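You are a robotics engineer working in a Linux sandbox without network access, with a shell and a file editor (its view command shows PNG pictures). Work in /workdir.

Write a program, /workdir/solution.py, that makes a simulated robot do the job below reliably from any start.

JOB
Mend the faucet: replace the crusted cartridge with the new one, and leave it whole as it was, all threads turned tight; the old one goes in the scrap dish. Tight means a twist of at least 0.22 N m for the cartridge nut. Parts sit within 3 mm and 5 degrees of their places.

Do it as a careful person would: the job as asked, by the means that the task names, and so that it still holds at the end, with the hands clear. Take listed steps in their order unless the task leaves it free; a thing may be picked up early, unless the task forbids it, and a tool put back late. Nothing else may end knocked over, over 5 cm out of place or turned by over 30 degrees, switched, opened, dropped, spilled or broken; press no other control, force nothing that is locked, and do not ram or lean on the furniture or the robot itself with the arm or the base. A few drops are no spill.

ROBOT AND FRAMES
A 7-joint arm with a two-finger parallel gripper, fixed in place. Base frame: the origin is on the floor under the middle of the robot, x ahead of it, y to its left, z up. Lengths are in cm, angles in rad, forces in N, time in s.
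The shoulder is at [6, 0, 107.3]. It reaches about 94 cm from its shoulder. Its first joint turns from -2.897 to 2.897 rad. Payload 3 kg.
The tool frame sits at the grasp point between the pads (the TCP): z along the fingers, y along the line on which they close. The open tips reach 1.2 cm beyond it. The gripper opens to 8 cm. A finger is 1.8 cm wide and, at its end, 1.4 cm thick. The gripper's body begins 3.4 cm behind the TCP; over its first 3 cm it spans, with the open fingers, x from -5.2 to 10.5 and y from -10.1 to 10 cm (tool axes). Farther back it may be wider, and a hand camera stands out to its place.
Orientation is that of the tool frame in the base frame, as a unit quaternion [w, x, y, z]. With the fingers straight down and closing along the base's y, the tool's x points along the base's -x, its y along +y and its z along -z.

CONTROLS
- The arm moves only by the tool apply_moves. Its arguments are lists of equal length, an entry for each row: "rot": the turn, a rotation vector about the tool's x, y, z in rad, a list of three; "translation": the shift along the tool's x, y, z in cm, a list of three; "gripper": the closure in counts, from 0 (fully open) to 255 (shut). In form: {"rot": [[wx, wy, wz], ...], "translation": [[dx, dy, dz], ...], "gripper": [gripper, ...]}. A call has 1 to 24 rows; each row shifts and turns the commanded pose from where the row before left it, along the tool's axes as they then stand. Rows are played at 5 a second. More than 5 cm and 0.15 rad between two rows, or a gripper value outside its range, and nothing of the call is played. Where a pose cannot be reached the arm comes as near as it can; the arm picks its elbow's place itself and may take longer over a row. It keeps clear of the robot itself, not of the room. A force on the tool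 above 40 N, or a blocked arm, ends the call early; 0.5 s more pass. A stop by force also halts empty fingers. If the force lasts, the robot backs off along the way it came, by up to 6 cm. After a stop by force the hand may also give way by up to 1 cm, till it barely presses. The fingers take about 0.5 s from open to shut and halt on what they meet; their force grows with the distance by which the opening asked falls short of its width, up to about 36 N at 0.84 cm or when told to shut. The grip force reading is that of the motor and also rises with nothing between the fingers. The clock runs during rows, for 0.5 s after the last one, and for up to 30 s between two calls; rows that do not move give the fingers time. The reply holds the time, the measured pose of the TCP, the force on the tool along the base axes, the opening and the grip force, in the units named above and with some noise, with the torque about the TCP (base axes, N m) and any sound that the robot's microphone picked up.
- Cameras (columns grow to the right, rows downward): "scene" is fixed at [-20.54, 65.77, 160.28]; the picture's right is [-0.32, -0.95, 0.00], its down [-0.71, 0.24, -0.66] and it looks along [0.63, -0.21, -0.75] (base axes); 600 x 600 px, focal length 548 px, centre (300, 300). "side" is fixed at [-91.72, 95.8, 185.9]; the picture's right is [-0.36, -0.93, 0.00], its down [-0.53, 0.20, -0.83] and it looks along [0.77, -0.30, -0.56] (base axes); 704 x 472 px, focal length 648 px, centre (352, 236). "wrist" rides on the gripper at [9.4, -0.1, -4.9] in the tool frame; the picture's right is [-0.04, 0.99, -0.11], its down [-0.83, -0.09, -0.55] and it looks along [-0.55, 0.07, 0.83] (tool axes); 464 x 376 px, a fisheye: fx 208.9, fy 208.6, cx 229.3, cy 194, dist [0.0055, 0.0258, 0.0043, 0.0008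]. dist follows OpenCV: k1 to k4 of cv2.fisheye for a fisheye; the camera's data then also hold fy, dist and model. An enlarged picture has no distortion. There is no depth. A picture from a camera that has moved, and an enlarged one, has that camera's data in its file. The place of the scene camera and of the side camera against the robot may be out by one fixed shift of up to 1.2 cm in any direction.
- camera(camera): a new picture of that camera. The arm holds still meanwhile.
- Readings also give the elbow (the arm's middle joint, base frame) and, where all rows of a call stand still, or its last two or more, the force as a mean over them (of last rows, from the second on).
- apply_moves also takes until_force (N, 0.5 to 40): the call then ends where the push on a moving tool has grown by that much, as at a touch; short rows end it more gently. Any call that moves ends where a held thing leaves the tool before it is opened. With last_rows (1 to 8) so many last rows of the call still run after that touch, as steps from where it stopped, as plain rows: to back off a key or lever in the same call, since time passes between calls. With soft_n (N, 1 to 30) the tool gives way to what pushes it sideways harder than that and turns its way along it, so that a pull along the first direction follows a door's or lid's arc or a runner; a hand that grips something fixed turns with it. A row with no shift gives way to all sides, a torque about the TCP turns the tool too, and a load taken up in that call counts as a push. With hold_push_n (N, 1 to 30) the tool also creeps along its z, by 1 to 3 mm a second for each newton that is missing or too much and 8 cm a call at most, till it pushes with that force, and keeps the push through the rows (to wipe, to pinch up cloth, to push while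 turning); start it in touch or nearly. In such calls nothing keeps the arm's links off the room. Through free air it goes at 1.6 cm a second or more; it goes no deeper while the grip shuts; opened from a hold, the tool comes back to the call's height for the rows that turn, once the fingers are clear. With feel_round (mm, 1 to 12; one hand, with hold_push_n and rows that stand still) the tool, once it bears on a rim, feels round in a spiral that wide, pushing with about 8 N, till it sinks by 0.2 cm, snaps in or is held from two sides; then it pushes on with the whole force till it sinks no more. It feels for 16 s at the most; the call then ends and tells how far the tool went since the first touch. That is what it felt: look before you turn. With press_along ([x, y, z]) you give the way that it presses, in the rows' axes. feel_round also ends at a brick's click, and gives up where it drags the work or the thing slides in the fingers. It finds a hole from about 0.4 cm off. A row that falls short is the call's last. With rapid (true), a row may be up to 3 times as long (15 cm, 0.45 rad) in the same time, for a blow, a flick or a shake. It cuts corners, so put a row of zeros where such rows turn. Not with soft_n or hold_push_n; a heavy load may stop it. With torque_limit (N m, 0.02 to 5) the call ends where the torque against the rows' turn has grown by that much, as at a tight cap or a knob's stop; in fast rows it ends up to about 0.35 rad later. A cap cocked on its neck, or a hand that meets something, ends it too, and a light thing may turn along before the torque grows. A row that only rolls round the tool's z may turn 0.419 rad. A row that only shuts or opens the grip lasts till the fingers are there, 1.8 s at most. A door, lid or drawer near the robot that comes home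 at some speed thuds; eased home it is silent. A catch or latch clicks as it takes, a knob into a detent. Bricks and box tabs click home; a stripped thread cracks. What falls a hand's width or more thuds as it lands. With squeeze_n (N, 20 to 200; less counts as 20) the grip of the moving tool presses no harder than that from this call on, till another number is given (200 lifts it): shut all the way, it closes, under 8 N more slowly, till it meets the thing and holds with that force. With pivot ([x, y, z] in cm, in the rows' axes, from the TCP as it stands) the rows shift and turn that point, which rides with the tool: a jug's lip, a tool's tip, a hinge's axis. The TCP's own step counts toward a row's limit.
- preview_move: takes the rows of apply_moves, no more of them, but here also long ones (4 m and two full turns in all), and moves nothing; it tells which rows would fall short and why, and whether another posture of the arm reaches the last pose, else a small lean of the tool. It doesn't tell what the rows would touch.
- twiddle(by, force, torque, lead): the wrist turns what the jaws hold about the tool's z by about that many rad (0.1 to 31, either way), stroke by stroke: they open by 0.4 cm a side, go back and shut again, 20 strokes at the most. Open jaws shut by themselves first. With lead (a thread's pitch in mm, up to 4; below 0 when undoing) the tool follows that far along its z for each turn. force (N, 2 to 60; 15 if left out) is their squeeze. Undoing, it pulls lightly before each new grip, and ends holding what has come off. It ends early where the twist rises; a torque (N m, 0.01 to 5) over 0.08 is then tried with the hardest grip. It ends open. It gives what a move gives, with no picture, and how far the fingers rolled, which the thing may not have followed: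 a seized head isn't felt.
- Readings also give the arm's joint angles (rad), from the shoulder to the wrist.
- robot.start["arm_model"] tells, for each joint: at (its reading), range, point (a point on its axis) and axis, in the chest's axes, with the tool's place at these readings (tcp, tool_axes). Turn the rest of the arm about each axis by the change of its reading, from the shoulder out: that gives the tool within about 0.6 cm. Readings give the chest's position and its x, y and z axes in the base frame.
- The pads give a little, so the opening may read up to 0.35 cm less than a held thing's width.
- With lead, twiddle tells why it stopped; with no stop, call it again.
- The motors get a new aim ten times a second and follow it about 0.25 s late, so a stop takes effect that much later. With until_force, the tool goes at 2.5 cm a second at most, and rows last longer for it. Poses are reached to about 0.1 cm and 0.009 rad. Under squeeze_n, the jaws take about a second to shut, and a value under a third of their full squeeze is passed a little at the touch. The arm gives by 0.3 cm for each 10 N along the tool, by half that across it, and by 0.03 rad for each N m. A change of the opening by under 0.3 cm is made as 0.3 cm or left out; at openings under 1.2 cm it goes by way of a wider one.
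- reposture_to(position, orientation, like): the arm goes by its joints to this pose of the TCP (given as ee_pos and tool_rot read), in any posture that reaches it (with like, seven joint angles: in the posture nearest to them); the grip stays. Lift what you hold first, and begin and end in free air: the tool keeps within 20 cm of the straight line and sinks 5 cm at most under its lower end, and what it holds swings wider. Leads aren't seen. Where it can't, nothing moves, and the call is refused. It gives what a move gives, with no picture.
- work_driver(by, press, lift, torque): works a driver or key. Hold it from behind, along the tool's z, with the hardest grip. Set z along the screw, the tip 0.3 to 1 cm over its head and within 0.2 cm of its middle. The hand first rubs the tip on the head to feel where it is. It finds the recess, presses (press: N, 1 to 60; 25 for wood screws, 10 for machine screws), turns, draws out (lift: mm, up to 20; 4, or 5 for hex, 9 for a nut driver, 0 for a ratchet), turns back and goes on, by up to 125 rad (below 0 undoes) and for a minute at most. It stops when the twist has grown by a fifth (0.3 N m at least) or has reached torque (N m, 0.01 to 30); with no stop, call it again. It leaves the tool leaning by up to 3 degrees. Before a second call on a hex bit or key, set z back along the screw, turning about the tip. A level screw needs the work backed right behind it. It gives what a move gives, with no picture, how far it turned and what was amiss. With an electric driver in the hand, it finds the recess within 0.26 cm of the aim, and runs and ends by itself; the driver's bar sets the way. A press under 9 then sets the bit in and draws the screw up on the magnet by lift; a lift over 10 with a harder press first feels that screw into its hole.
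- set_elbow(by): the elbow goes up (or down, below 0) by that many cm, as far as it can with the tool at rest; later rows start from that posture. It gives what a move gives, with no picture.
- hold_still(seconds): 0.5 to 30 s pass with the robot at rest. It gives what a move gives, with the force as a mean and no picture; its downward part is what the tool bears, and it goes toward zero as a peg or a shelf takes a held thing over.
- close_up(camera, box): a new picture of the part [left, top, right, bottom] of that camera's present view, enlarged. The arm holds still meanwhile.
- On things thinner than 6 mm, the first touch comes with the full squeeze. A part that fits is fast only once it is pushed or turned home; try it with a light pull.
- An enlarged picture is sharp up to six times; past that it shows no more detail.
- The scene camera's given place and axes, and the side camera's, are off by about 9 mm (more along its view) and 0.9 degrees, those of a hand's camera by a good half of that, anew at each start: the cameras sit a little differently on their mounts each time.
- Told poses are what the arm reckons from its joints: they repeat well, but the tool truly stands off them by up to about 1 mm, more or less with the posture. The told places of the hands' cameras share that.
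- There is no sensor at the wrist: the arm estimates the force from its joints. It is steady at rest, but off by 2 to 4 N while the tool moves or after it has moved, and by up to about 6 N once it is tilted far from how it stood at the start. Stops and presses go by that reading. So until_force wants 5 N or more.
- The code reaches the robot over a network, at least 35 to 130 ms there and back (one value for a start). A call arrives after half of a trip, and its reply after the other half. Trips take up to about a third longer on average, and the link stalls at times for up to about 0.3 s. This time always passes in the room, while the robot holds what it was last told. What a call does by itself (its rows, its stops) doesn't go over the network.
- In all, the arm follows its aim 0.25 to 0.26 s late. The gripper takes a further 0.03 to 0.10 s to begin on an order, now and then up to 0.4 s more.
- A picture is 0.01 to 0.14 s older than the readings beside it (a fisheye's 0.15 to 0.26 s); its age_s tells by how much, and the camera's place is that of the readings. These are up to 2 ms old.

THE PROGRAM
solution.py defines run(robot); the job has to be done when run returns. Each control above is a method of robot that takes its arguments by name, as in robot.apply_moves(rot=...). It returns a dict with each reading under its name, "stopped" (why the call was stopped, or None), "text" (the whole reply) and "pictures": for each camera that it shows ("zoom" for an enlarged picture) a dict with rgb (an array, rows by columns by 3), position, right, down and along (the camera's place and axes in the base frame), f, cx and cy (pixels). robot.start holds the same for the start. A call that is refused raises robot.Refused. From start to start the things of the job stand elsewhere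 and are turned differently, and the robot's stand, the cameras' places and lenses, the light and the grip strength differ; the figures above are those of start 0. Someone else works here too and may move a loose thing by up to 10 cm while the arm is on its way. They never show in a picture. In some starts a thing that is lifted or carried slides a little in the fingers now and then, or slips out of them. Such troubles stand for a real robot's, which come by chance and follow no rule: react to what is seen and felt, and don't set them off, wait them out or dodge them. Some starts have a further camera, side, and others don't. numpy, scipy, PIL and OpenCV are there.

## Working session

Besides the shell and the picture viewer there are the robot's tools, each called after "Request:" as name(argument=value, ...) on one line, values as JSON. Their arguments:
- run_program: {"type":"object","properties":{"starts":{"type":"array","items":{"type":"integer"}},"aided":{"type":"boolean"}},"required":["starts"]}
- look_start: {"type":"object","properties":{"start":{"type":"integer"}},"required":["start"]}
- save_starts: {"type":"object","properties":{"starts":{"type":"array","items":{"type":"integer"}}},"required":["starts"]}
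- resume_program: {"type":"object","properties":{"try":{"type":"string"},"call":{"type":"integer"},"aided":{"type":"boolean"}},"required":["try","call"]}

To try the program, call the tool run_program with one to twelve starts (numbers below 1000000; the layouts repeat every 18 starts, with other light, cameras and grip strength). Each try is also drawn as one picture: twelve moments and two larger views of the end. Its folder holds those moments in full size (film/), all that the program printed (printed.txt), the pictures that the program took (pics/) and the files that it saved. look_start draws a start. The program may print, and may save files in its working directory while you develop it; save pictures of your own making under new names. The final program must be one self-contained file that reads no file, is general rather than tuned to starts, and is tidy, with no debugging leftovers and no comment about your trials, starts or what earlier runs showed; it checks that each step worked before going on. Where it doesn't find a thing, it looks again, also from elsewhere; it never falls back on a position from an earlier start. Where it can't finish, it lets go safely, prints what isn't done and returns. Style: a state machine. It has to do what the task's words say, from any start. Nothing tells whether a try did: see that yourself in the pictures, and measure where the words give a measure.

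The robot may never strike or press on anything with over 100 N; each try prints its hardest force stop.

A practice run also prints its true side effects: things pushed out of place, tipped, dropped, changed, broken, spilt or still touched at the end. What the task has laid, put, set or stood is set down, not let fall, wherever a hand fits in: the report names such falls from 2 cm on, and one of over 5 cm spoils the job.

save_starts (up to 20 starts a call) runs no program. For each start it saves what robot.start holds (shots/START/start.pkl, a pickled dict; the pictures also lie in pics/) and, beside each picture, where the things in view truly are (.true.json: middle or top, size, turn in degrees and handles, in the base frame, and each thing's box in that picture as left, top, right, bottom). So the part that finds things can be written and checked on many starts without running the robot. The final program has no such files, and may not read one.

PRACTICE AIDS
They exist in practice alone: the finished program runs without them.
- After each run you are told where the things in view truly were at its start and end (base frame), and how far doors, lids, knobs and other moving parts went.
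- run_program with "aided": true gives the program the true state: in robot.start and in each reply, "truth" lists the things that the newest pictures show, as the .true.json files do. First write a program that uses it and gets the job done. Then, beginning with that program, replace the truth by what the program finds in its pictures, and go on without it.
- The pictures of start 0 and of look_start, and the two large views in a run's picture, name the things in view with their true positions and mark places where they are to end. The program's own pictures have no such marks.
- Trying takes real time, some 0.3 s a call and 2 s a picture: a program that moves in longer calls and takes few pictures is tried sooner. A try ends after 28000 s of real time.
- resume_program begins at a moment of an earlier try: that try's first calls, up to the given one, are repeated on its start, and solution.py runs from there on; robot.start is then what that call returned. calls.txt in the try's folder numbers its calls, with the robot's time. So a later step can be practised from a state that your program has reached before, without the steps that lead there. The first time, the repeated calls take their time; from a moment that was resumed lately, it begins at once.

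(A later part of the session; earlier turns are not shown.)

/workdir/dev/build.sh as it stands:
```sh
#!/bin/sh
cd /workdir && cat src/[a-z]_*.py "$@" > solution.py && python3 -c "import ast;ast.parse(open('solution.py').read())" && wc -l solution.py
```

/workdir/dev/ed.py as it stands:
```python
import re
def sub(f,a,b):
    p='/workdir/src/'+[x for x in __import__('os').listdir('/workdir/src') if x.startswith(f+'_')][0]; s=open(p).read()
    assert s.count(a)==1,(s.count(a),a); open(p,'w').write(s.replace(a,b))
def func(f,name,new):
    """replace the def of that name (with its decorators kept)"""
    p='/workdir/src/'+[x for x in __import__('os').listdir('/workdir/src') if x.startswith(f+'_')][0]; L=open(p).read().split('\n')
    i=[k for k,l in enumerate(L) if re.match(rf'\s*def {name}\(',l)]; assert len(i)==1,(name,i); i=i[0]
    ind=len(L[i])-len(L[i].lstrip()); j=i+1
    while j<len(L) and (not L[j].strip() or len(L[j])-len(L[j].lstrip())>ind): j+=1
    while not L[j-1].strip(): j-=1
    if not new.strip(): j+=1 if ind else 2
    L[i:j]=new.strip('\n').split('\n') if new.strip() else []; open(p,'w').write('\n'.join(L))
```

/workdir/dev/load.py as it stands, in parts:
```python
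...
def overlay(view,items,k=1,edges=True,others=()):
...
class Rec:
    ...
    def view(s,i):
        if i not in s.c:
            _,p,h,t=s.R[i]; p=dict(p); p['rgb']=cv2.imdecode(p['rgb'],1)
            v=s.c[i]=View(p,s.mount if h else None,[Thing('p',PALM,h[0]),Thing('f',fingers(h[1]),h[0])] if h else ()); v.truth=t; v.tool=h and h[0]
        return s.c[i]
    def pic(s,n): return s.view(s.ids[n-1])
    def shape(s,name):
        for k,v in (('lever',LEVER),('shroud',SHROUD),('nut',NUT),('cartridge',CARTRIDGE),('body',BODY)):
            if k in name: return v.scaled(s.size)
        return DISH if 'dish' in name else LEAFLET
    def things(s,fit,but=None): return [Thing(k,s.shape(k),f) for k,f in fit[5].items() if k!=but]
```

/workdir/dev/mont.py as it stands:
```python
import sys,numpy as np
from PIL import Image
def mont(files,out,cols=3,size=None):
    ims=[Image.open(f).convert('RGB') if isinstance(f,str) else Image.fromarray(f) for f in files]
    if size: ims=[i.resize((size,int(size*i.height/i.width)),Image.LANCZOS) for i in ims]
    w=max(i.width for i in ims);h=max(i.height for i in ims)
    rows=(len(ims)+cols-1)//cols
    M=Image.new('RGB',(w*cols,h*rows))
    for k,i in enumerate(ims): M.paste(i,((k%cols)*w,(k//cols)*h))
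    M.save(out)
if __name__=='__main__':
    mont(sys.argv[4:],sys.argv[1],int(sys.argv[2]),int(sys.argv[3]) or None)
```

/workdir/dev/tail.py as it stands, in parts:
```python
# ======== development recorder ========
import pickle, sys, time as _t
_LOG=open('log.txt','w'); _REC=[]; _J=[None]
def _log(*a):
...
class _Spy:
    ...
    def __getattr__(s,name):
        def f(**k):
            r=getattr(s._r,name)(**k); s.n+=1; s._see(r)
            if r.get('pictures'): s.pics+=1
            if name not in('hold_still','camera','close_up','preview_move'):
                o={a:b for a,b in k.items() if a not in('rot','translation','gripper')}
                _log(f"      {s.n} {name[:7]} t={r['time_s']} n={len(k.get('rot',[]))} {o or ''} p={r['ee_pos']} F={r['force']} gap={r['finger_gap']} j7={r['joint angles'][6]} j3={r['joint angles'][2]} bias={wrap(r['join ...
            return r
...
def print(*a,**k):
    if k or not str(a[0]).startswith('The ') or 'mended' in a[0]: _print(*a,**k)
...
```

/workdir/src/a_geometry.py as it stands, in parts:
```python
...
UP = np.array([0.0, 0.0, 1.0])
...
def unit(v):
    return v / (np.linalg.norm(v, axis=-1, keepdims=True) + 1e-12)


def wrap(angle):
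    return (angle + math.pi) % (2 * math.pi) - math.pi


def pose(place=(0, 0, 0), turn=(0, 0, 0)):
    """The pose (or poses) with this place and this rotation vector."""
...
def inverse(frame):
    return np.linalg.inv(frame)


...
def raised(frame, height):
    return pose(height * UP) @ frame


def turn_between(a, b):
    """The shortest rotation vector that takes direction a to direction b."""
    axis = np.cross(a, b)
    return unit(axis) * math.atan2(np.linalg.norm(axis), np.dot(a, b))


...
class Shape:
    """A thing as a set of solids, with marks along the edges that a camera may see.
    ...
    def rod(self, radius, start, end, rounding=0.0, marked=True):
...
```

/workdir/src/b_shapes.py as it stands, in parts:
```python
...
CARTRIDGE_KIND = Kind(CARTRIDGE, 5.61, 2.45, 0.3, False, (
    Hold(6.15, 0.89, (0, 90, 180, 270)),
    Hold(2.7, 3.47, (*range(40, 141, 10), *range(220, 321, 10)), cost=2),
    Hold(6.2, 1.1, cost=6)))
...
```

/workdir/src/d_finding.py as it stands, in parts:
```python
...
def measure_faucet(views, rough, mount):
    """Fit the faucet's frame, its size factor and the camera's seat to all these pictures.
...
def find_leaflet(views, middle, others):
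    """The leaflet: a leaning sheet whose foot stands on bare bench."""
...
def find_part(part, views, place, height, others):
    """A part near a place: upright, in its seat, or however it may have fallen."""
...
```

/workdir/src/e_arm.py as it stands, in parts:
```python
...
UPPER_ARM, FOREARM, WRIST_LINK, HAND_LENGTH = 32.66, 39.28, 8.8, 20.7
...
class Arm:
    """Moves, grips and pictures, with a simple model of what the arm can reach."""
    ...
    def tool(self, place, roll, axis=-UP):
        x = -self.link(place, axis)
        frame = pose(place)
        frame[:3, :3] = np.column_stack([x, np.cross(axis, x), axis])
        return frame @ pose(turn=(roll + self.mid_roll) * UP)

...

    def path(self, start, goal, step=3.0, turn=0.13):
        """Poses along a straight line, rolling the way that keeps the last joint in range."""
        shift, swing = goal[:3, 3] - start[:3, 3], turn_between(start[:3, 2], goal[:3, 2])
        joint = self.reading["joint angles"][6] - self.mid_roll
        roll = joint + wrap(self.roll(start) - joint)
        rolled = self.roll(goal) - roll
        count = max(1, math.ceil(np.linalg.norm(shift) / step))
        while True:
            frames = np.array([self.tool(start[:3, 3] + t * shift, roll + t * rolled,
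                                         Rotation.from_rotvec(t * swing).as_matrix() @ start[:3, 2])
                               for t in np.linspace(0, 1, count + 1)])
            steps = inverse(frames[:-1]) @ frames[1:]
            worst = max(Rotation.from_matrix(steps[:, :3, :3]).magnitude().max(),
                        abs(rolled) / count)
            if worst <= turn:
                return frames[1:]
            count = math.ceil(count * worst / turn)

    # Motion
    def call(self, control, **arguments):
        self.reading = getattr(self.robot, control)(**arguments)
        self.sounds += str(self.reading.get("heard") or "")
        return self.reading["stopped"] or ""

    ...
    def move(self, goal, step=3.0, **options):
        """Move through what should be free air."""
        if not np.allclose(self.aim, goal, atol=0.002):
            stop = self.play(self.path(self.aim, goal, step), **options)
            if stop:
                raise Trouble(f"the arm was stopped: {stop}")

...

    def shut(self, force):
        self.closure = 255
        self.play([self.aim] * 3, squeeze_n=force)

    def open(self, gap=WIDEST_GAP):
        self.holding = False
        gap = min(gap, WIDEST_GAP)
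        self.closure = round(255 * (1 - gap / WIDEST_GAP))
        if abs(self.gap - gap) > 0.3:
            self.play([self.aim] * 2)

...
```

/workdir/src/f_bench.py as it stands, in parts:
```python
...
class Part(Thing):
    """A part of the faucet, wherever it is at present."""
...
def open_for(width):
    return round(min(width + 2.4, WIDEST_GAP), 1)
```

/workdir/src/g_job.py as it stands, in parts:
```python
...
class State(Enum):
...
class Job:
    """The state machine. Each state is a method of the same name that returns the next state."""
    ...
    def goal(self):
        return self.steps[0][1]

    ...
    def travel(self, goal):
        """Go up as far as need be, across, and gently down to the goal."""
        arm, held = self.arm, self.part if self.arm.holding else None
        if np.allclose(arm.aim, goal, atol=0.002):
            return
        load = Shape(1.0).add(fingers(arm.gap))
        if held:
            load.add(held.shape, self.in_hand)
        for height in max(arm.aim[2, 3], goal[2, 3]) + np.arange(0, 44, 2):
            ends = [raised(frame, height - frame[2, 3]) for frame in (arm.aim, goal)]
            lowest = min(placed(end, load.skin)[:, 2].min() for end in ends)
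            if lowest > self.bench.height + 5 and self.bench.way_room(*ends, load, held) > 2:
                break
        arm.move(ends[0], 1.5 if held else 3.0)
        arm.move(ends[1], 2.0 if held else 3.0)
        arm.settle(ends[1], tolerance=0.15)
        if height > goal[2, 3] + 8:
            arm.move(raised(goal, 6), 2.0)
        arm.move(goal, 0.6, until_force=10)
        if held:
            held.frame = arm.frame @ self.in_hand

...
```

```bash
cd /workdir; ls runs/025_start4 runs/025_start9 runs/025_start32 runs/024_start16 2>&1 | head -30; grep -n "" runs/025_start1/log.txt | grep -v ":      " | cut -c1-150 | sed -n 10,62p
```

```text
runs/024_start16:
log.txt
pics
printed.txt
solution.py

runs/025_start32:
log.txt
pics
printed.txt
solution.py

runs/025_start4:
log.txt
pics
printed.txt
solution.py

runs/025_start9:
log.txt
pics
printed.txt
solution.py
26:    search<measure_faucet pic9 b=0.73 (57.71,9.09,74.55) y-97.1 t0.5 n=1500 1.0s 
27:    search<measure_faucet pic9 b=0.60 (57.39,8.87,75.02) y-97.0 t0.2 n=1500 1.1s 
28:    search<measure_faucet pic9 b=0.67 (57.34,9.12,74.84) y-96.8 t0.3 n=1500 0.9s 
29:    search<measure_faucet pic9 b=0.62 (57.27,9.34,74.91) y-96.8 t0.4 n=1500 0.9s 
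30:    search<find_leaflet pic9 b=0.79 (71.50,9.93,73.81) y-99.6 t0.0 n=1500 3.2s 
31:    search<find_dish pic9 b=0.60 (45.62,-12.56,73.81) y103.5 t0.0 n=720 3.2s 
32:  MEASURED (57.52,9.14,73.81) y-96.9 t0.0 size 0.988 lever 11.46 [-0.15 -0.09  0.3 ] TRUE (57.50,9.10,80.3) y-97.0 t0 [45.3, -12.7, 74.1] [11.4, 4.
33:  leaflet (80.87,8.35,73.81) y-99.6 t0.0 TRUE (80.60,8.50,73.7) y-100.0 t0 
34:  dish (45.62,-12.56,73.81) y103.5 t0.0 new (45.48,21.14,73.81) y0.0 t0.0 TRUE (45.30,21.90,73.7) y-180.0 t0
35:NEXT_STEP n=33 lever (57.52,9.14,84.17) y-96.9 t0.0 TRUE (57.44,9.12,84.0) y-97.0 t0
36:APPROACH n=33 lever (57.52,9.14,84.17) y-96.9 t0.0 TRUE (57.44,9.12,84.0) y-97.0 t0
39:    search<confirm pic10 b=0.88 (57.54,9.15,84.14) y-97.0 t0.6 n=4 0.2s TRUE (57.44,9.12,84.0) y-97.0 t0
42:GRIP n=39 lever (57.54,9.15,84.14) y-97.0 t0.6 TRUE (57.44,9.12,84.0) y-97.0 t0
44:LIFT n=40 lever (57.54,9.15,84.14) y-97.0 t0.6 TRUE (57.44,9.12,84.0) y-97.0 t0
47:    search<inspect_grip pic11 b=0.81 (57.65,9.17,87.20) y-97.2 t0.6 n=4 0.1s TRUE (57.54,9.12,87.0) y-97.0 t0
48:    search<inspect_grip pic11 b=0.77 (57.67,9.20,87.06) y-97.5 t1.8 n=16 0.1s TRUE (57.54,9.12,87.0) y-97.0 t0
49:PARK n=44 lever (57.65,9.17,87.20) y-97.2 t0.6 TRUE (57.54,9.12,87.0) y-97.0 t0
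52:  !! Dropped('it slipped out of the fingers')
53:SEEK n=46 lever (58.75,19.63,89.15) y-106.8 t0.3 TRUE (46.50,16.00,73.7) y-119.0 t180
71:    search<best pic17 b=0.26 (48.44,19.36,73.81) y-115.3 t0.0 n=1944 1.1s TRUE (46.50,16.00,73.7) y-119.0 t180
72:    search<best pic17 b=0.62 (48.34,19.20,76.64) y-118.8 t179.8 n=7776 1.4s TRUE (46.50,16.00,73.7) y-119.0 t180
73:    search<best pic17 b=0.62 (48.34,19.20,76.64) y-118.8 t179.9 n=15000 1.9s TRUE (46.50,16.00,73.7) y-119.0 t180
80:    search<best pic20 b=0.15 (40.51,39.89,73.81) y83.0 t0.0 n=1944 1.0s TRUE (46.50,16.00,73.7) y-119.0 t180
81:    search<best pic20 b=0.21 (36.75,39.29,75.82) y82.3 t103.6 n=7776 1.3s TRUE (46.50,16.00,73.7) y-119.0 t180
82:    search<best pic20 b=0.21 (36.79,39.61,75.83) y82.3 t103.1 n=15000 1.8s TRUE (46.50,16.00,73.7) y-119.0 t180
89:    search<best pic23 b=0.10 (40.05,47.60,73.81) y-97.3 t0.0 n=1944 1.0s TRUE (46.50,16.00,73.7) y-119.0 t180
90:    search<best pic23 b=0.25 (37.84,47.52,75.78) y-95.6 t106.2 n=7776 1.3s TRUE (46.50,16.00,73.7) y-119.0 t180
91:    search<best pic23 b=0.22 (40.22,47.27,76.82) y84.6 t98.1 n=15000 1.9s TRUE (46.50,16.00,73.7) y-119.0 t180
100:    search<best pic26 b=0.19 (57.64,9.30,85.16) y-103.4 t0.4 n=468 1.1s TRUE (46.50,16.00,73.7) y-119.0 t180
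101:    search<best pic26 b=0.35 (57.55,8.35,83.82) y-91.4 t149.0 n=15000 2.1s TRUE (46.50,16.00,73.7) y-119.0 t180
108:    search<best pic29 b=0.26 (56.55,8.78,73.81) y-95.1 t0.0 n=1944 1.2s TRUE (46.50,16.00,73.7) y-119.0 t180
109:    search<best pic29 b=0.40 (58.66,4.49,76.85) y-96.7 t92.8 n=7776 1.4s TRUE (46.50,16.00,73.7) y-119.0 t180
110:    search<best pic29 b=0.37 (54.51,5.78,76.27) y-97.1 t76.0 n=15000 2.0s TRUE (46.50,16.00,73.7) y-119.0 t180
111:VERIFY n=125 lever (48.34,19.20,76.64) y-118.8 t179.9 TRUE (46.50,16.00,73.7) y-119.0 t180
112:APPROACH n=125 lever (48.34,19.20,76.64) y-118.8 t179.9 TRUE (46.50,16.00,73.7) y-119.0 t180
116:    search<confirm pic30 b=0.76 (48.42,19.14,76.64) y-119.2 t179.9 n=4 0.2s TRUE (46.50,16.00,73.7) y-119.0 t180
119:    search<confirm pic31 b=0.73 (48.36,19.20,76.64) y-116.3 t179.9 n=4 0.2s TRUE (46.50,15.90,73.6) y-119.0 t179
121:GRIP n=135 lever (48.36,19.20,76.64) y-116.3 t179.9 TRUE (46.50,16.00,73.5) y-119.0 t179
123:LIFT n=136 lever (48.36,19.20,76.64) y-116.3 t179.9 TRUE (46.40,16.10,73.7) y-120.0 t180
125:    search<inspect_grip pic32 b=0.57 (48.48,19.06,78.42) y-116.7 t179.8 n=4 0.1s TRUE (46.30,16.00,75.4) y-120.0 t180
126:    search<inspect_grip pic32 b=0.76 (48.07,19.30,78.20) y-119.9 t176.0 n=16 0.1s TRUE (46.30,16.00,75.4) y-120.0 t180
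127:PARK n=139 lever (48.07,19.30,78.20) y-119.9 t176.0 TRUE (46.30,16.00,75.4) y-120.0 t180
133:RELEASE n=146 lever (56.86,45.35,76.75) y-154.6 t100.0 TRUE (54.20,42.60,72.5) y-154.0 t104
137:    search<confirm pic34 b=0.44 (56.15,46.09,76.75) y-145.0 t100.0 n=4 0.2s TRUE (53.80,42.60,72.5) y-146.0 t90
138:  !! Trouble('it is not where it was')
139:SEEK n=151 lever (56.86,45.35,76.75) y-154.6 t100.0 TRUE (53.80,42.60,72.5) y-146.0 t90
156:    search<best pic40 b=0.20 (56.67,44.95,73.81) y-141.8 t0.0 n=1944 1.7s TRUE (53.80,42.60,72.5) y-146.0 t90
157:    search<best pic40 b=0.39 (55.85,45.97,76.68) y-144.8 t112.2 n=7776 1.4s TRUE (53.80,42.60,72.5) y-146.0 t90
158:    search<best pic40 b=0.40 (55.90,45.92,76.72) y-145.0 t114.7 n=15000 2.1s TRUE (53.80,42.60,72.5) y-146.0 t90
162:    search<best pic41 b=0.32 (90.52,16.40,73.81) y79.2 t0.0 n=1944 0.5s TRUE (53.80,42.60,72.5) y-146.0 t90
163:    search<best pic41 b=0.48 (90.89,14.94,76.46) y82.5 t90.9 n=7776 0.5s TRUE (53.80,42.60,72.5) y-146.0 t90
164:    search<best pic41 b=0.56 (88.17,14.93,76.91) y-110.3 t85.6 n=15000 0.7s TRUE (53.80,42.60,72.5) y-146.0 t90
172:    search<best pic44 b=0.19 (57.64,9.23,85.23) y-104.7 t1.7 n=468 1.2s TRUE (53.80,42.60,72.5) y-146.0 t90
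```

```bash
cd /workdir && for r in 025_start4 025_start9 025_start32 024_start16 024_start14; do echo "== $r $(wc -l < runs/$r/log.txt) $(ls runs/$r/pics | wc -l) $(cat runs/$r/printed.txt | tail -3)"; tail -3 runs/$r/log.txt | cut -c1-170; done; free -m; cat /sys/fs/cgroup/memory.max /sys/fs/cgroup/memory.events 2>/dev/null
```

```text
== 025_start4 313 144 release (shroud): it is not where it was
      328 apply_m t=644.0 n=10 {'until_force': 10} p=[9.52, 69.73, 93.45] F=[-0.7, 0.8, -0.3] gap=7.99 j7=-3.225 j3=-0.087 bias=-0.03   
      331 apply_m t=650.7 n=24  p=[9.58, 57.79, 93.33] F=[-1.0, 0.5, 0.0] gap=7.99 j7=-0.363 j3=-0.62 bias=-0.18   
      332 apply_m t=651.6 n=1 {'until_force': 10} p=[9.48, 57.68, 93.37] F=[-1.8, 0.7, 0.3] gap=7.99 j7=-0.363 j3=-0.62 bias=-0.18   
== 025_start9 220 86 park (new cartridge): it slipped out of the fingers
approach (new cartridge): it is not where it was
      206 apply_m t=391.1 n=1  p=[14.16, 73.4, 102.03] F=[2.7, -2.6, 1.3] gap=8.0 j7=0.162 j3=0.56 bias=0.29   
      207 apply_m t=394.4 n=14  p=[2.1, 74.28, 102.11] F=[1.5, -2.1, 1.1] gap=8.0 j7=1.714 j3=0.312 bias=0.10   
      208 apply_m t=395.2 n=1 {'until_force': 10} p=[2.28, 74.17, 102.09] F=[1.0, -2.4, 0.2] gap=8.0 j7=1.709 j3=0.316 bias=0.10   
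== 025_start32 159 60 
      140 apply_m t=367.6 n=10 {'until_force': 10} p=[58.91, 53.64, 87.15] F=[-0.2, 1.6, 3.1] gap=7.96 j7=-1.204 j3=0.431 bias=0.18   
      143 apply_m t=371.4 n=10  p=[52.92, 59.58, 87.2] F=[0.3, -1.5, -1.5] gap=7.96 j7=-0.075 j3=0.253 bias=0.11   
      144 apply_m t=372.3 n=1 {'until_force': 10} p=[52.96, 59.57, 87.11] F=[-1.3, -1.5, 0.6] gap=7.96 j7=-0.084 j3=0.258 bias=0.11   
== 024_start16 146 50 
      128 apply_m t=278.0 n=1  p=[25.61, 74.9, 99.52] F=[-0.2, -0.7, -0.4] gap=8.01 j7=1.679   
      129 apply_m t=279.4 n=4  p=[25.58, 74.82, 92.53] F=[0.7, -0.3, 0.0] gap=8.01 j7=1.688   
      130 apply_m t=282.4 n=10 {'until_force': 10} p=[25.54, 74.86, 86.45] F=[0.1, 0.3, 0.8] gap=8.01 j7=1.693   
== 024_start14 99 44 release (shroud): it is not where it was
      98 apply_m t=159.2 n=10 {'until_force': 10} p=[79.77, -26.75, 86.76] F=[1.5, 0.5, 0.7] gap=7.9 j7=-2.072   
      101 apply_m t=163.8 n=14  p=[79.79, -20.76, 86.78] F=[1.3, 0.0, 0.0] gap=7.9 j7=-0.387   
      102 apply_m t=164.6 n=1 {'until_force': 10} p=[79.78, -20.78, 86.74] F=[2.0, 1.1, -0.2] gap=7.9 j7=-0.379   
               total        used        free      shared  buff/cache   available
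Mem:            3984         254        3822          13          62        3730
Swap:              0           0           0
```

```bash
cd /workdir && cat > dev/t5.py <<'E'
exec(open('/workdir/dev/load.py').read())
r=Rec('025_start1'); ims=[]
L=r.shape('lever')
fits=[f for f in r.fits if f[1]=='best']
for f in (fits[1],fits[15]):
    for i in f[3]: ims.append(overlay(r.view(i),[(L,f[4][1])],edges=False))
for n in (31,34):
    f=[f for f in r.fits if f[3]==[r.ids[n-2]]][0]; ims.append(overlay(r.view(f[3][0]),[(L,f[4][1])],edges=False))
mont(ims,'dev/a.png',4)
E
python3 dev/t5.py; grep -n -B3 "fell short" runs/025_start1/log.txt | cut -c1-170 | head -12
```

```text
252-      303 apply_m t=521.3 n=22  p=[66.51, -15.74, 107.7] F=[0.1, 1.8, 0.8] gap=8.01 j7=-2.618 j3=-1.539 bias=0.57   
253-      304 apply_m t=522.0 n=1 {'until_force': 10} p=[66.61, -15.66, 107.84] F=[1.0, 1.5, 0.3] gap=8.01 j7=-2.615 j3=-1.539 bias=0.56   
254-      307 apply_m t=528.7 n=21  p=[63.22, 38.33, 107.94] F=[0.4, 1.2, 1.2] gap=8.01 j7=-2.162 j3=-1.625 bias=0.50   
255:  !! Trouble('the arm fell short')
256-SEEK n=307 lever None TRUE (53.80,42.60,72.5) y-146.0 t90
257-      308 apply_m t=529.6 n=7  p=[63.24, 38.16, 108.98] F=[2.4, 0.5, 2.1] gap=8.01 j7=-2.154 j3=-1.562 bias=0.51   
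258:  !! Trouble('the arm fell short')
--
315-      382 apply_m t=654.2 n=1  p=[60.45, 27.99, 107.79] F=[0.3, 0.6, 1.8] gap=8.01 j7=-0.166 j3=-1.449 bias=0.62   
316-      383 apply_m t=655.0 n=1 {'until_force': 10} p=[60.54, 27.98, 107.79] F=[0.8, 0.9, 1.6] gap=8.01 j7=-0.169 j3=-1.454 bias=0.62   
317-      386 apply_m t=659.4 n=16  p=[61.9, 39.11, 107.72] F=[1.2, 1.4, 2.8] gap=8.01 j7=-1.506 j3=-1.569 bias=0.52   
318:  !! Trouble('the arm fell short')
```

View /workdir/dev/a.png

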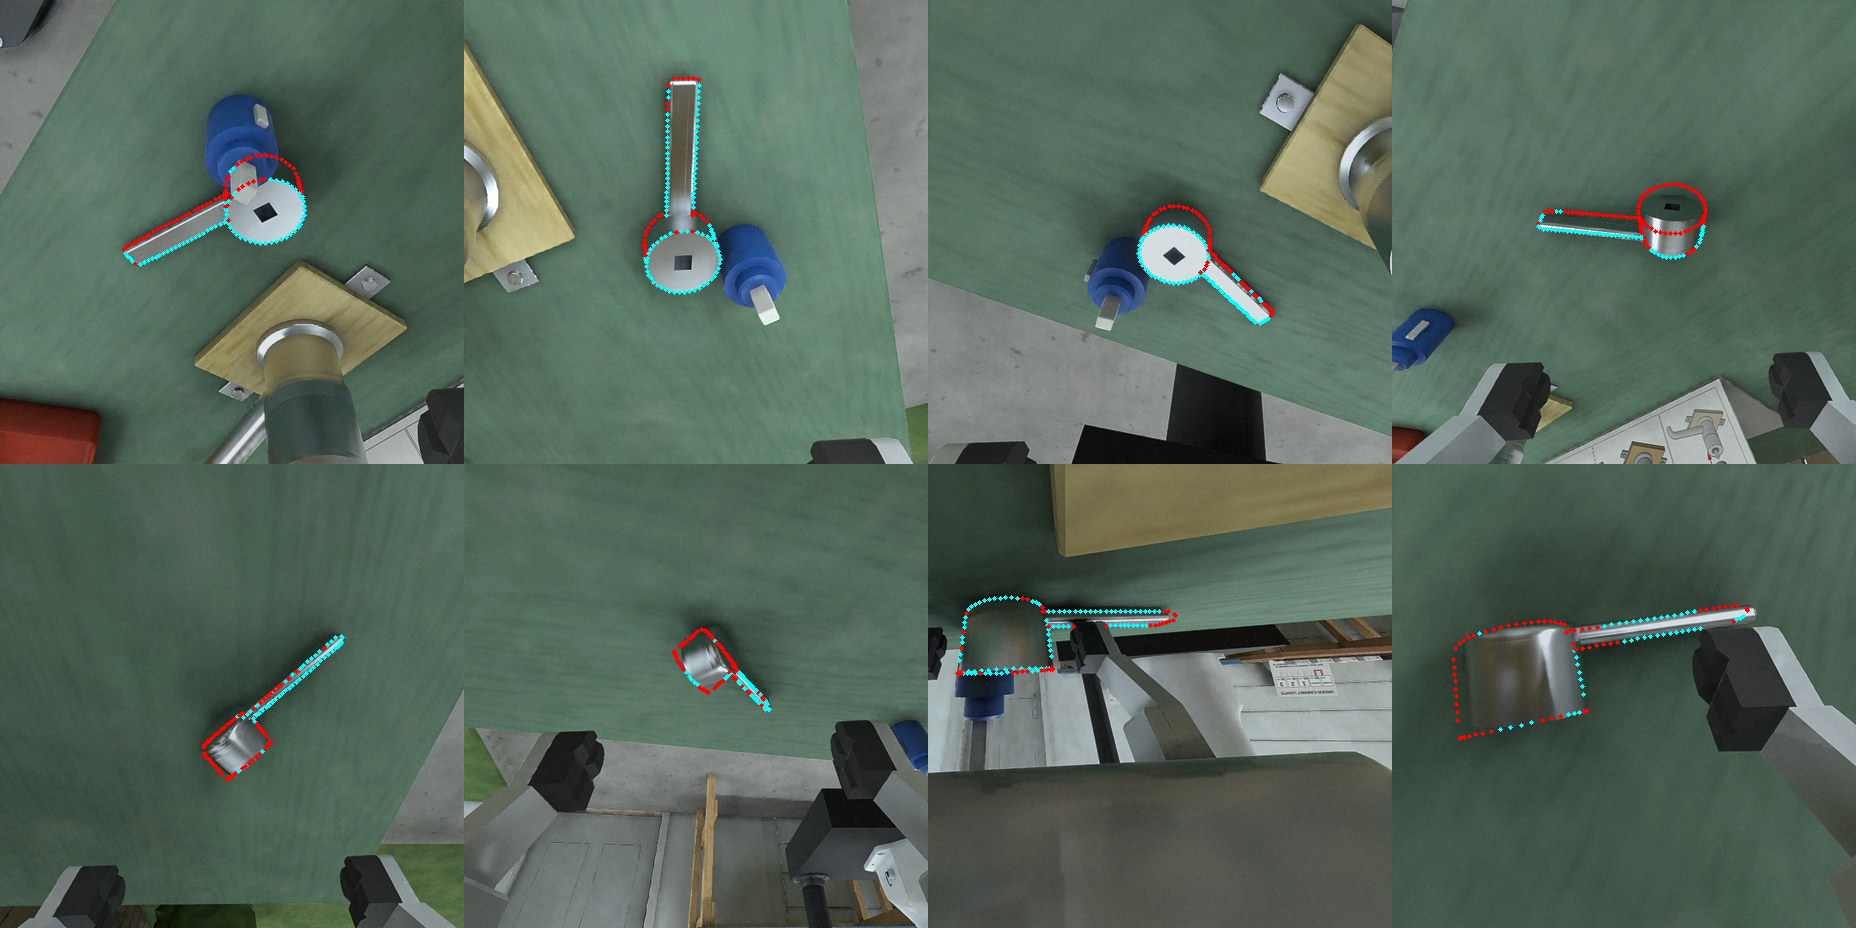

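```bash
cd /workdir && for r in 025_start4 025_start9 025_start32 024_start16 024_start14; do echo "== $r"; ls -l --time-style=full-iso runs/$r/pics | tail -2 | cut -c24-; ls -l --time-style=full-iso runs/$r/log.txt | cut -c24-; grep "search<" runs/$r/log.txt | tail -1 | cut -c1-60;  tail -12 runs/$r/log.txt | cut -c1-40 | tr '\n' '|' | tr -s ' '; echo; done; ls -l --time-style=full-iso runs/025_start{0,1,11}/log.txt runs/025_start0/solution.py | cut -c24-
```

```text
== 025_start4
t    197 1970-01-01 00:00:00.000000000 +0000 379_zoom.json
t 232494 1970-01-01 00:00:00.000000000 +0000 379_zoom.png
t 35978 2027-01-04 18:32:12.824605893 +0000 runs/025_start4/log.txt
    search<confirm pic67 b=0.82 (33.33,29.75,73.70) y10.4 t0
 321 apply_m t=629.4 n=2 p=[33.24,| search<confirm pic67 b=0.82 (33.33,2|VERIFY n=323 crusted cartridge (33.33,29|NEXT_STEP n=323 new cartridge (9.51,63.7|SEEK n=323 new cartridge (9.51,63.73,73.| 324 apply_m t=632.9 n=7 p=[33.23,| 325 apply_m t=634.3 n=4 p=[33.22,| 326 apply_m t=639.9 n=24 p=[11.31| 327 apply_m t=641.0 n=2 p=[9.46, | 328 apply_m t=644.0 n=10 {'until_f| 331 apply_m t=650.7 n=24 p=[9.58,| 332 apply_m t=651.6 n=1 {'until_fo|
== 025_start9
t    271 1970-01-01 00:00:00.000000000 +0000 244_wrist.json
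t 260323 1970-01-01 00:00:00.000000000 +0000 244_wrist.png
t 24437 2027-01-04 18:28:48.952596147 +0000 runs/025_start9/log.txt
    search<confirm pic39 b=0.05 (14.73,75.71,75.95) y-0.5 t9
 search<confirm pic38 b=0.88 (14.19,7| 199 apply_m t=380.5 n=2 p=[14.1, | 200 apply_m t=383.5 n=12 {'until_f| search<confirm pic39 b=0.05 (14.73,7| !! Trouble('it is not where it was')|SEEK n=202 new cartridge (14.19,76.09,75| 203 apply_m t=386.1 n=2 p=[14.24,| 204 apply_m t=388.1 n=7 p=[14.19,| 205 apply_m t=390.1 n=7 p=[14.14,| 206 apply_m t=391.1 n=1 p=[14.16,| 207 apply_m t=394.4 n=14 p=[2.1, | 208 apply_m t=395.2 n=1 {'until_fo|
== 025_start32
t    194 1970-01-01 00:00:00.000000000 +0000 174_zoom.json
t 263824 1970-01-01 00:00:00.000000000 +0000 174_zoom.png
t 17720 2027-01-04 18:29:04.840596907 +0000 runs/025_start32/log.txt
    search<confirm pic25 b=0.84 (57.15,7.31,74.51) y-29.8 t0
 133 apply_m t=354.5 n=2 p=[57.15,| search<confirm pic25 b=0.84 (57.15,7|VERIFY n=135 crusted cartridge (57.15,7.|NEXT_STEP n=135 new cartridge (58.96,71.|SEEK n=135 new cartridge (58.96,71.54,74| 136 apply_m t=357.8 n=7 p=[57.17,| 137 apply_m t=359.2 n=4 p=[57.18,| 138 apply_m t=363.2 n=16 p=[59.07| 139 apply_m t=364.6 n=4 p=[58.95,| 140 apply_m t=367.6 n=10 {'until_f| 143 apply_m t=371.4 n=10 p=[52.92| 144 apply_m t=372.3 n=1 {'until_fo|
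== 024_start16
t    194 1970-01-01 00:00:00.000000000 +0000 160_zoom.json
t 242242 1970-01-01 00:00:00.000000000 +0000 160_zoom.png
t 14687 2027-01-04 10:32:04.559228678 +0000 runs/024_start16/log.txt
    search<confirm pic21 b=0.85 (62.05,20.06,73.94) y-31.0 t
 121 apply_m t=265.9 n=5 p=[62.07,| 122 apply_m t=267.2 n=2 p=[62.08,| search<confirm pic21 b=0.85 (62.05,2|VERIFY n=124 crusted cartridge (62.05,20|NEXT_STEP n=124 new cartridge (31.59,74.|SEEK n=124 new cartridge (31.59,74.87,73| 125 apply_m t=270.6 n=7 p=[62.08,| 126 apply_m t=271.9 n=4 p=[62.04,| 127 apply_m t=277.2 n=22 p=[25.44| 128 apply_m t=278.0 n=1 p=[25.61,| 129 apply_m t=279.4 n=4 p=[25.58,| 130 apply_m t=282.4 n=10 {'until_f|
== 024_start14
t    198 1970-01-01 00:00:00.000000000 +0000 128_zoom.json
t 241013 1970-01-01 00:00:00.000000000 +0000 128_zoom.png
t 9583 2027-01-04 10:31:08.147225981 +0000 runs/024_start14/log.txt
    search<confirm pic14 b=0.03 (73.10,18.04,74.08) y-90.5 t
 83 apply_m t=133.3 n=1 p=[73.26, | 84 apply_m t=137.1 n=16 p=[67.15,| 85 apply_m t=137.8 n=1 {'until_for| 88 apply_m t=143.4 n=19 p=[67.25,| 89 apply_m t=144.2 n=1 {'until_for| 92 apply_m t=148.8 n=14 p=[79.2, | 93 apply_m t=149.6 n=1 {'until_for| 96 apply_m t=154.6 n=14 p=[79.88,| 97 apply_m t=156.2 n=5 p=[79.82, | 98 apply_m t=159.2 n=10 {'until_fo| 101 apply_m t=163.8 n=14 p=[79.79| 102 apply_m t=164.6 n=1 {'until_fo|
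t 42492 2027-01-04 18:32:45.300607446 +0000 runs/025_start0/log.txt
t 77447 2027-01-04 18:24:43.974760565 +0000 runs/025_start0/solution.py
t 43942 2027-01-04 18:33:45.912610344 +0000 runs/025_start1/log.txt
t 37602 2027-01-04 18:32:05.356605536 +0000 runs/025_start11/log.txt
```

```bash
cd /workdir && cat > /tmp/m.py <<'E'
import resource
def rss(s): print(s,resource.getrusage(resource.RUSAGE_SELF).ru_maxrss//1024)
exec(open('/workdir/dev/load.py').read())
rss('load')
r=Rec('025_start11'); rss('rec')
V=[r.pic(i) for i in range(1,9)]
F,k=measure_faucet(V[3:]+V[:3],r.fits[1][4][1],r.mount); rss('measure')
find_leaflet(V[:3],F[:3,3],[]); rss('leaflet')
f=[f for f in r.fits if f[1]=='best'][0]
p=Part('new',CARTRIDGE_KIND,F,k)
print(find_part(p,[r.view(i) for i in f[3]],f[4][1][:3,3]+[5,5,2],F[2,3],r.things(f))[0]); rss('part')
E
python3 /tmp/m.py; dmesg 2>/dev/null | tail -5; ps aux --sort=-rss | head -5 | cut -c1-150
```

```text
load 97
rec 101
measure 218
leaflet 240
0.11157586567001049
part 273
USER       PID %CPU %MEM    VSZ   RSS TTY      STAT START   TIME COMMAND
root         1  0.2  0.3  65268 13180 ?        S<Ll Jan04   2:23 /process_api --firecracker-init --addr 0.0.0.0:2024 --max-ws-buffer-size 32768 --bloc
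agent      449  0.0  0.1   6500  5448 ?        Ss   Jan04   0:00 bash /dev/fd/3
agent     3800  0.0  0.1   7112  4236 ?        R    02:16   0:00 ps aux --sort=-rss
```

```bash
cd /workdir && cat > /tmp/h.py <<'E'
exec(open('/workdir/dev/load.py').read())
import signal,types
st=pickle.load(open(sorted(glob.glob('shots/*/start.pkl'))[0],'rb'))
arm=Arm(types.SimpleNamespace(start=st))
def h(s,f):
    while f.f_code.co_name!='path': f=f.f_back
    raise TimeoutError({k:f.f_locals.get(k) for k in('count','worst','rolled')})
signal.signal(signal.SIGALRM,h); n=0;t=0
rng=np.random.default_rng(0)
for i in range(150):
    a,b=rng.choice(np.linspace(-2.4,2.4,9),2); p=np.array([50,30,90.])+rng.normal(size=3); arm.reading['joint angles'][6]=round(a+arm.mid_roll+rng.normal()*.1,3)
    signal.setitimer(0,.5)
    try: arm.path(arm.tool(p,a),arm.tool(p+[0,6*rng.choice([-1,1]),0],b),2.5,.2)
    except TimeoutError as e:
        n+=1
        if n<3: print(e)
    signal.setitimer(0,0)
print('hangs',n,'of 150')
E
timeout 200 python3 /tmp/h.py; grep -n "while" src/*.py
```

```text
{'count': 9, 'worst': np.float64(0.20000000000000004), 'rolled': np.float64(-1.8000000000000003)}
{'count': 9, 'worst': np.float64(0.20000000000000004), 'rolled': np.float64(1.8000000000000003)}
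hangs 2 of 150
src/e_arm.py:89:        while True:
src/f_bench.py:138:        while options and len(chosen) < count:
src/g_job.py:55:        while state is not State.END:
```

```bash
cd /workdir && grep -B12 -m1 "not where" runs/024_start14/log.txt | cut -c1-170; grep -B6 -m1 "not where" runs/025_start4/log.txt | cut -c1-170;  grep -A200 -m1 "not where" runs/025_start4/log.txt | grep -v "^      " | head -42 | awk 'NR<9 || /b=0.[5-9]/ || !/search/' | cut -c1-150; echo; grep -A70 -m1 "^SEEK" runs/025_start9/log.txt | grep -v "^      " | cut -c1-160
```

```text
    search<inspect_grip pic13 b=0.90 (58.13,33.50,87.12) y-81.6 t0.1 n=4 0.1s TRUE (58.10,33.50,87.1) y-82.0 t0
    search<inspect_grip pic13 b=0.94 (58.10,33.48,87.15) y-81.6 t0.1 n=16 0.1s TRUE (58.10,33.50,87.1) y-82.0 t0
PARK n=71 shroud (58.10,33.48,87.15) y-81.6 t0.1 TRUE (58.10,33.50,87.1) y-82.0 t0
      72 apply_m t=113.2 n=2  p=[58.08, 33.54, 91.79] F=[1.3, 1.0, -1.6] gap=5.39 j7=-0.33   
      73 apply_m t=116.0 n=11  p=[73.0, 18.64, 91.83] F=[1.3, 0.3, -0.1] gap=5.39 j7=-0.532   
      74 apply_m t=117.4 n=4  p=[73.16, 18.5, 84.78] F=[1.8, -0.1, -1.5] gap=5.39 j7=-0.536   
      75 apply_m t=120.4 n=10 {'until_force': 10} p=[73.18, 18.46, 78.77] F=[0.9, -0.3, 0.4] gap=5.39 j7=-0.545   
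      76 apply_m t=124.4 n=20 {'until_force': 6} p=[73.21, 18.44, 76.73] F=[1.9, 1.2, 2.3] gap=5.39 j7=-0.546   stopped in row 17: the force on the tool changed by as muc
RELEASE n=76 shroud (73.21,18.40,74.08) y-90.5 t0.2 TRUE (73.30,18.40,74.1) y-91.0 t0
      77 apply_m t=125.5 n=2  p=[73.12, 18.47, 76.73] F=[2.0, 0.8, 0.8] gap=7.9 j7=-0.538   
      78 apply_m t=127.2 n=5  p=[73.15, 18.45, 81.25] F=[0.7, 0.5, -0.3] gap=7.9 j7=-0.529   
    search<confirm pic14 b=0.03 (73.10,18.04,74.08) y-90.5 t0.2 n=4 0.2s TRUE (74.00,17.50,78.5) y-91.0 t1
  !! Trouble('it is not where it was')
      73 apply_m t=129.2 n=10 {'until_force': 8} p=[48.23, 37.5, 77.87] F=[-0.7, 0.8, 0.4] gap=5.29 j7=-0.707 j3=-0.051 bias=-0.04   
      74 apply_m t=133.1 n=20 {'until_force': 6} p=[48.18, 37.49, 75.92] F=[-0.4, 0.0, 1.1] gap=5.29 j7=-0.726 j3=-0.061 bias=-0.06   stopped in row 16: the force on the 
RELEASE n=74 shroud (48.25,37.50,73.30) y-50.5 t0.0 TRUE (48.20,37.50,73.3) y-51.0 t0
      75 apply_m t=134.3 n=2  p=[48.18, 37.49, 75.92] F=[-0.8, 0.1, 0.5] gap=7.77 j7=-0.726 j3=-0.061 bias=-0.06   
      76 apply_m t=135.9 n=5  p=[48.22, 37.44, 80.41] F=[-0.6, 1.6, 0.1] gap=7.77 j7=-0.714 j3=-0.07 bias=-0.05   
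    search<confirm pic17 b=0.04 (47.36,37.21,73.30) y-50.5 t0.0 n=4 0.1s TRUE (47.00,37.70,77.8) y-51.0 t1
  !! Trouble('it is not where it was')
  !! Trouble('it is not where it was')
SEEK n=78 shroud (48.25,37.50,73.30) y-50.5 t0.0 TRUE (47.00,37.70,77.8) y-51.0 t1
    search<best pic23 b=0.02 (49.71,12.02,73.30) y0.0 t0.0 n=81 0.9s TRUE (44.90,30.00,73.3) y-157.0 t180
    search<best pic23 b=0.13 (46.83,15.77,77.24) y9.7 t89.5 n=2106 0.9s TRUE (44.90,30.00,73.3) y-157.0 t180
    search<best pic23 b=0.26 (47.67,12.05,77.78) y136.4 t134.9 n=15000 1.9s TRUE (44.90,30.00,73.3) y-157.0 t180
    search<best pic26 b=0.14 (56.55,50.75,73.30) y0.0 t0.0 n=81 0.9s TRUE (44.90,30.00,73.3) y-157.0 t180
    search<best pic26 b=0.31 (54.91,48.49,75.93) y160.7 t91.5 n=2106 0.9s TRUE (44.90,30.00,73.3) y-157.0 t180
    search<best pic26 b=0.34 (54.69,48.70,75.62) y165.9 t91.1 n=15000 2.0s TRUE (44.90,30.00,73.3) y-157.0 t180
    search<best pic49 b=0.68 (44.93,30.04,73.30) y0.0 t0.0 n=81 1.8s TRUE (44.90,30.00,73.3) y-157.0 t180
    search<best pic49 b=0.78 (44.92,30.04,76.68) y7.6 t179.8 n=2106 1.1s TRUE (44.90,30.00,73.3) y-157.0 t180
    search<best pic49 b=0.78 (44.92,30.04,76.68) y143.3 t179.8 n=15000 2.5s TRUE (44.90,30.00,73.3) y-157.0 t180
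VERIFY n=221 shroud (44.92,30.04,76.68) y143.3 t179.8 TRUE (44.90,30.00,73.3) y-157.0 t180
APPROACH n=221 shroud (44.92,30.04,76.68) y143.3 t179.8 TRUE (44.90,30.00,73.3) y-157.0 t180
    search<confirm pic50 b=0.85 (44.96,29.97,76.68) y143.3 t179.8 n=4 0.4s TRUE (44.90,30.00,73.3) y-157.0 t180
    search<confirm pic51 b=0.87 (44.97,29.97,76.68) y143.3 t179.8 n=4 0.2s TRUE (44.90,30.00,73.3) y-157.0 t180
GRIP n=229 shroud (44.97,29.97,76.68) y143.3 t179.8 TRUE (44.90,30.00,73.3) y-157.0 t180
LIFT n=230 shroud (44.97,29.97,76.68) y143.3 t179.8 TRUE (45.00,30.00,73.3) y-157.0 t179
    search<inspect_grip pic52 b=0.84 (45.06,29.95,78.68) y143.3 t179.8 n=4 0.2s TRUE (45.00,30.00,75.3) y-157.0 t179
    search<inspect_grip pic52 b=0.85 (45.05,29.95,78.71) y143.3 t179.3 n=16 0.2s TRUE (45.00,30.00,75.3) y-157.0 t179
PARK n=233 shroud (45.06,29.95,78.68) y143.3 t179.8 TRUE (45.00,30.00,75.3) y-157.0 t179
RELEASE n=240 shroud (49.94,33.71,76.16) y149.8 t92.6 TRUE (50.70,35.10,72.3) y154.0 t93
    search<confirm pic54 b=0.73 (49.84,33.45,76.16) y149.8 t92.6 n=4 0.4s TRUE (50.60,35.00,72.3) y149.0 t90
VERIFY n=244 shroud (49.84,33.45,76.16) y149.8 t92.6 TRUE (50.60,35.00,72.3) y149.0 t90
APPROACH n=244 shroud (49.84,33.45,76.16) y149.8 t92.6 TRUE (50.60,35.00,72.3) y149.0 t90
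    search<confirm pic55 b=0.61 (49.88,33.62,76.16) y149.8 t92.6 n=4 0.3s TRUE (50.60,35.00,72.3) y149.0 t90

SEEK n=134 new cartridge (24.70,80.04,74.16) y0.0 t0.0 TRUE (24.90,79.10,74.1) y-1.0 t0
    search<best pic28 b=0.76 (24.87,79.30,74.16) y-1.8 t0.0 n=1944 1.2s TRUE (24.90,79.10,74.1) y-1.0 t0
    search<best pic28 b=0.79 (24.87,79.30,74.20) y-1.7 t0.1 n=7776 1.4s TRUE (24.90,79.10,74.1) y-1.0 t0
    search<best pic28 b=0.79 (24.88,79.30,74.20) y-1.8 t0.1 n=15000 2.0s TRUE (24.90,79.10,74.1) y-1.0 t0
VERIFY n=149 new cartridge (24.87,79.30,74.16) y-1.8 t0.0 TRUE (24.90,79.10,74.1) y-1.0 t0
APPROACH n=149 new cartridge (24.87,79.30,74.16) y-1.8 t0.0 TRUE (24.90,79.10,74.1) y-1.0 t0
    search<confirm pic29 b=0.79 (24.88,79.32,74.16) y-1.1 t0.0 n=4 0.2s TRUE (24.90,79.10,74.1) y-1.0 t0
    search<confirm pic30 b=0.82 (24.89,79.35,74.16) y-1.4 t0.0 n=4 0.2s TRUE (24.90,79.10,74.1) y-1.0 t0
GRIP n=159 new cartridge (24.89,79.35,74.16) y-1.4 t0.0 TRUE (24.90,79.10,74.1) y-1.0 t0
LIFT n=160 new cartridge (24.89,79.35,74.16) y-1.4 t0.0 TRUE (24.90,79.20,74.1) y-1.0 t0
    search<inspect_grip pic31 b=0.77 (24.84,79.40,76.19) y-1.5 t0.0 n=4 0.1s TRUE (24.80,79.20,76.1) y-1.0 t0
    search<inspect_grip pic31 b=0.83 (24.81,79.42,76.24) y-1.3 t1.4 n=16 0.1s TRUE (24.80,79.20,76.1) y-1.0 t0
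PARK n=163 new cartridge (24.81,79.42,76.24) y-1.3 t1.4 TRUE (24.80,79.20,76.1) y-1.0 t0
  !! Dropped('it slipped out of the fingers')
SEEK n=164 new cartridge (24.85,79.36,82.15) y-1.3 t1.0 TRUE (17.50,72.70,73.4) y179.0 t90
    search<best pic37 b=0.11 (14.70,74.20,74.16) y173.3 t0.0 n=1944 1.4s TRUE (14.10,72.90,73.2) y0.0 t90
    search<best pic37 b=0.76 (14.18,76.14,75.95) y0.3 t90.3 n=7776 1.4s TRUE (14.10,72.90,73.2) y0.0 t90
    search<best pic37 b=0.74 (14.19,76.15,75.98) y3.2 t90.9 n=15000 2.2s TRUE (14.10,72.90,73.2) y0.0 t90
VERIFY n=194 new cartridge (14.18,76.14,75.95) y0.3 t90.3 TRUE (14.10,72.90,73.2) y0.0 t90
APPROACH n=194 new cartridge (14.18,76.14,75.95) y0.3 t90.3 TRUE (14.10,72.90,73.2) y0.0 t90
    search<confirm pic38 b=0.88 (14.19,76.09,75.95) y0.3 t90.3 n=4 0.2s TRUE (14.10,72.90,73.2) y0.0 t90
    search<confirm pic39 b=0.05 (14.73,75.71,75.95) y-0.5 t90.3 n=4 0.4s TRUE (14.10,72.90,73.2) y0.0 t90
  !! Trouble('it is not where it was')
SEEK n=202 new cartridge (14.19,76.09,75.95) y0.3 t90.3 TRUE (14.10,72.90,73.2) y0.0 t90
```

```bash
cd /workdir && cat > /tmp/e.py <<'E'
exec(open('/workdir/dev/ed.py').read())
func('e','path','''
    def path(self, start, goal, step=3.0, turn=0.13):
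        """Poses along a straight line, rolling the way that keeps the last joint in range."""
        shift, swing = goal[:3, 3] - start[:3, 3], turn_between(start[:3, 2], goal[:3, 2])
        joint = self.reading["joint angles"][6] - self.mid_roll
        roll = joint + wrap(self.roll(start) - joint)
        rolled = self.roll(goal) - roll

        def poses(count):
            return np.array([self.tool(start[:3, 3] + t * shift, roll + t * rolled,
                                       pose(turn=t * swing)[:3, :3] @ start[:3, 2])
                             for t in np.linspace(0, 1, count + 1)])

        trial = poses(16)
        steps = inverse(trial[:-1]) @ trial[1:]
        turning = len(steps) * Rotation.from_matrix(steps[:, :3, :3]).magnitude().max()
        return poses(math.ceil(max(1, np.linalg.norm(shift) / step, turning / turn)))[1:]
''')
func('e','forearm','''
    def elbow(self, frame):
        """Where the elbow is when it stands highest, as this model of the arm assumes."""
        wrist = self.wrist(frame)
        span = min(np.linalg.norm(self.shoulder - wrist), UPPER_ARM + FOREARM - 0.01)
        back = unit(self.shoulder - wrist)
        bend = math.acos((FOREARM ** 2 + span ** 2 - UPPER_ARM ** 2) / (2 * FOREARM * span))
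        way = back * math.cos(bend) + unit(UP - back[2] * back) * math.sin(bend)
        return wrist + FOREARM * way

    def forearm(self, frame):
        """The room that the wrist and the forearm take up."""
        wrist = self.wrist(frame)
        way = unit(self.elbow(frame) - wrist)
        return Shape(1.0).rod(6.0, wrist - 3 * way, wrist + 25 * way, marked=False)
''')
sub('e','''    def shut(self, force):''','''    def raise_elbow(self):
        """Bring the elbow back up if it has sagged to one side."""
        across = unit(np.cross(UP, self.wrist(self.frame) - self.shoulder))
        if abs((self.reading["elbow"] - self.shoulder) @ across) > 6:
            self.call("set_elbow", by=20)

    def shut(self, force):''')
sub('g','''        arm.move(ends[1], 2.0 if held else 3.0)
''','''        arm.raise_elbow()
        arm.move(ends[1], 2.0 if held else 3.0)
''')
s=open('/workdir/dev/tail.py').read()
s=s.replace('''            r=getattr(s._r,name)(**k);''','''            faulthandler.dump_traceback_later(240,exit=True,file=_LOG)
            if _t.time()-_T0>1500: raise SystemExit('too long')
            r=getattr(s._r,name)(**k);''').replace("import pickle, sys, time as _t\n","import faulthandler, pickle, sys, time as _t\n_T0=_t.time()\n")
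open('/workdir/dev/tail.py','w').write(s)
E
python3 /tmp/e.py && timeout 200 python3 /tmp/h.py; cat > dev/x1.py <<'E'

def run(robot):
    j=_J[0]=Job.__new__(Job); j.robot=_Spy(robot); j.steps=None; j.bench=None
    print(list(robot.start))
    def show(tag):
        r=robot.camera(camera='wrist')
        print(tag,r.get('time_s'),[(t['centre'],t['tilt']) for t in r['truth'] if 'shroud' in t['name']])
    def mv(dz,g,n=2):
        r=robot.apply_moves(rot=[[0,0,0]]*n,translation=[[0,0,dz/n]]*n,gripper=[g]*n); print(r['time_s'],r['ee_pos'],r['force'],r['finger_gap'],r['stopped'],r.get('heard'))
    show('before'); mv(0,7); show('open')
    mv(-2,7); show('up')
    for i in range(4): robot.hold_still(seconds=2); show('wait')
E
dev/build.sh dev/tail.py dev/x1.py
```

```text
hangs 0 of 150
1717 solution.py
```

Request:
resume_program(try="025_start4", call=74, aided=true)

```text
refused: try: one of 020_start16, 021_start16, 022_start16, 023_start16, 023_start10, 024_start0, 024_start4, 024_start2, 024_start1, 025_start11, 025_start0, 025_start1
```

```bash
cd /workdir && cat > dev/x1.py <<'E'

_rel=Job.release
def _r(s):
    if s.part is not s.bench.shroud: return _rel(s)
    robot=s.robot
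    def show(tag):
        r=robot.camera(camera='wrist')
        print(tag,robot.n,[(t['centre'],t['tilt']) for t in r['truth'] if 'shroud' in t['name']])
    s.arm.open(open_for(s.width)); show('open')
    s.arm.move(raised(s.arm.aim,1.5),1); show('up')
    for i in range(2): robot.hold_still(seconds=3); show('wait')
    return State.END
Job.release=_r
E
dev/build.sh dev/tail.py dev/x1.py
```

```text
1718 solution.py
```

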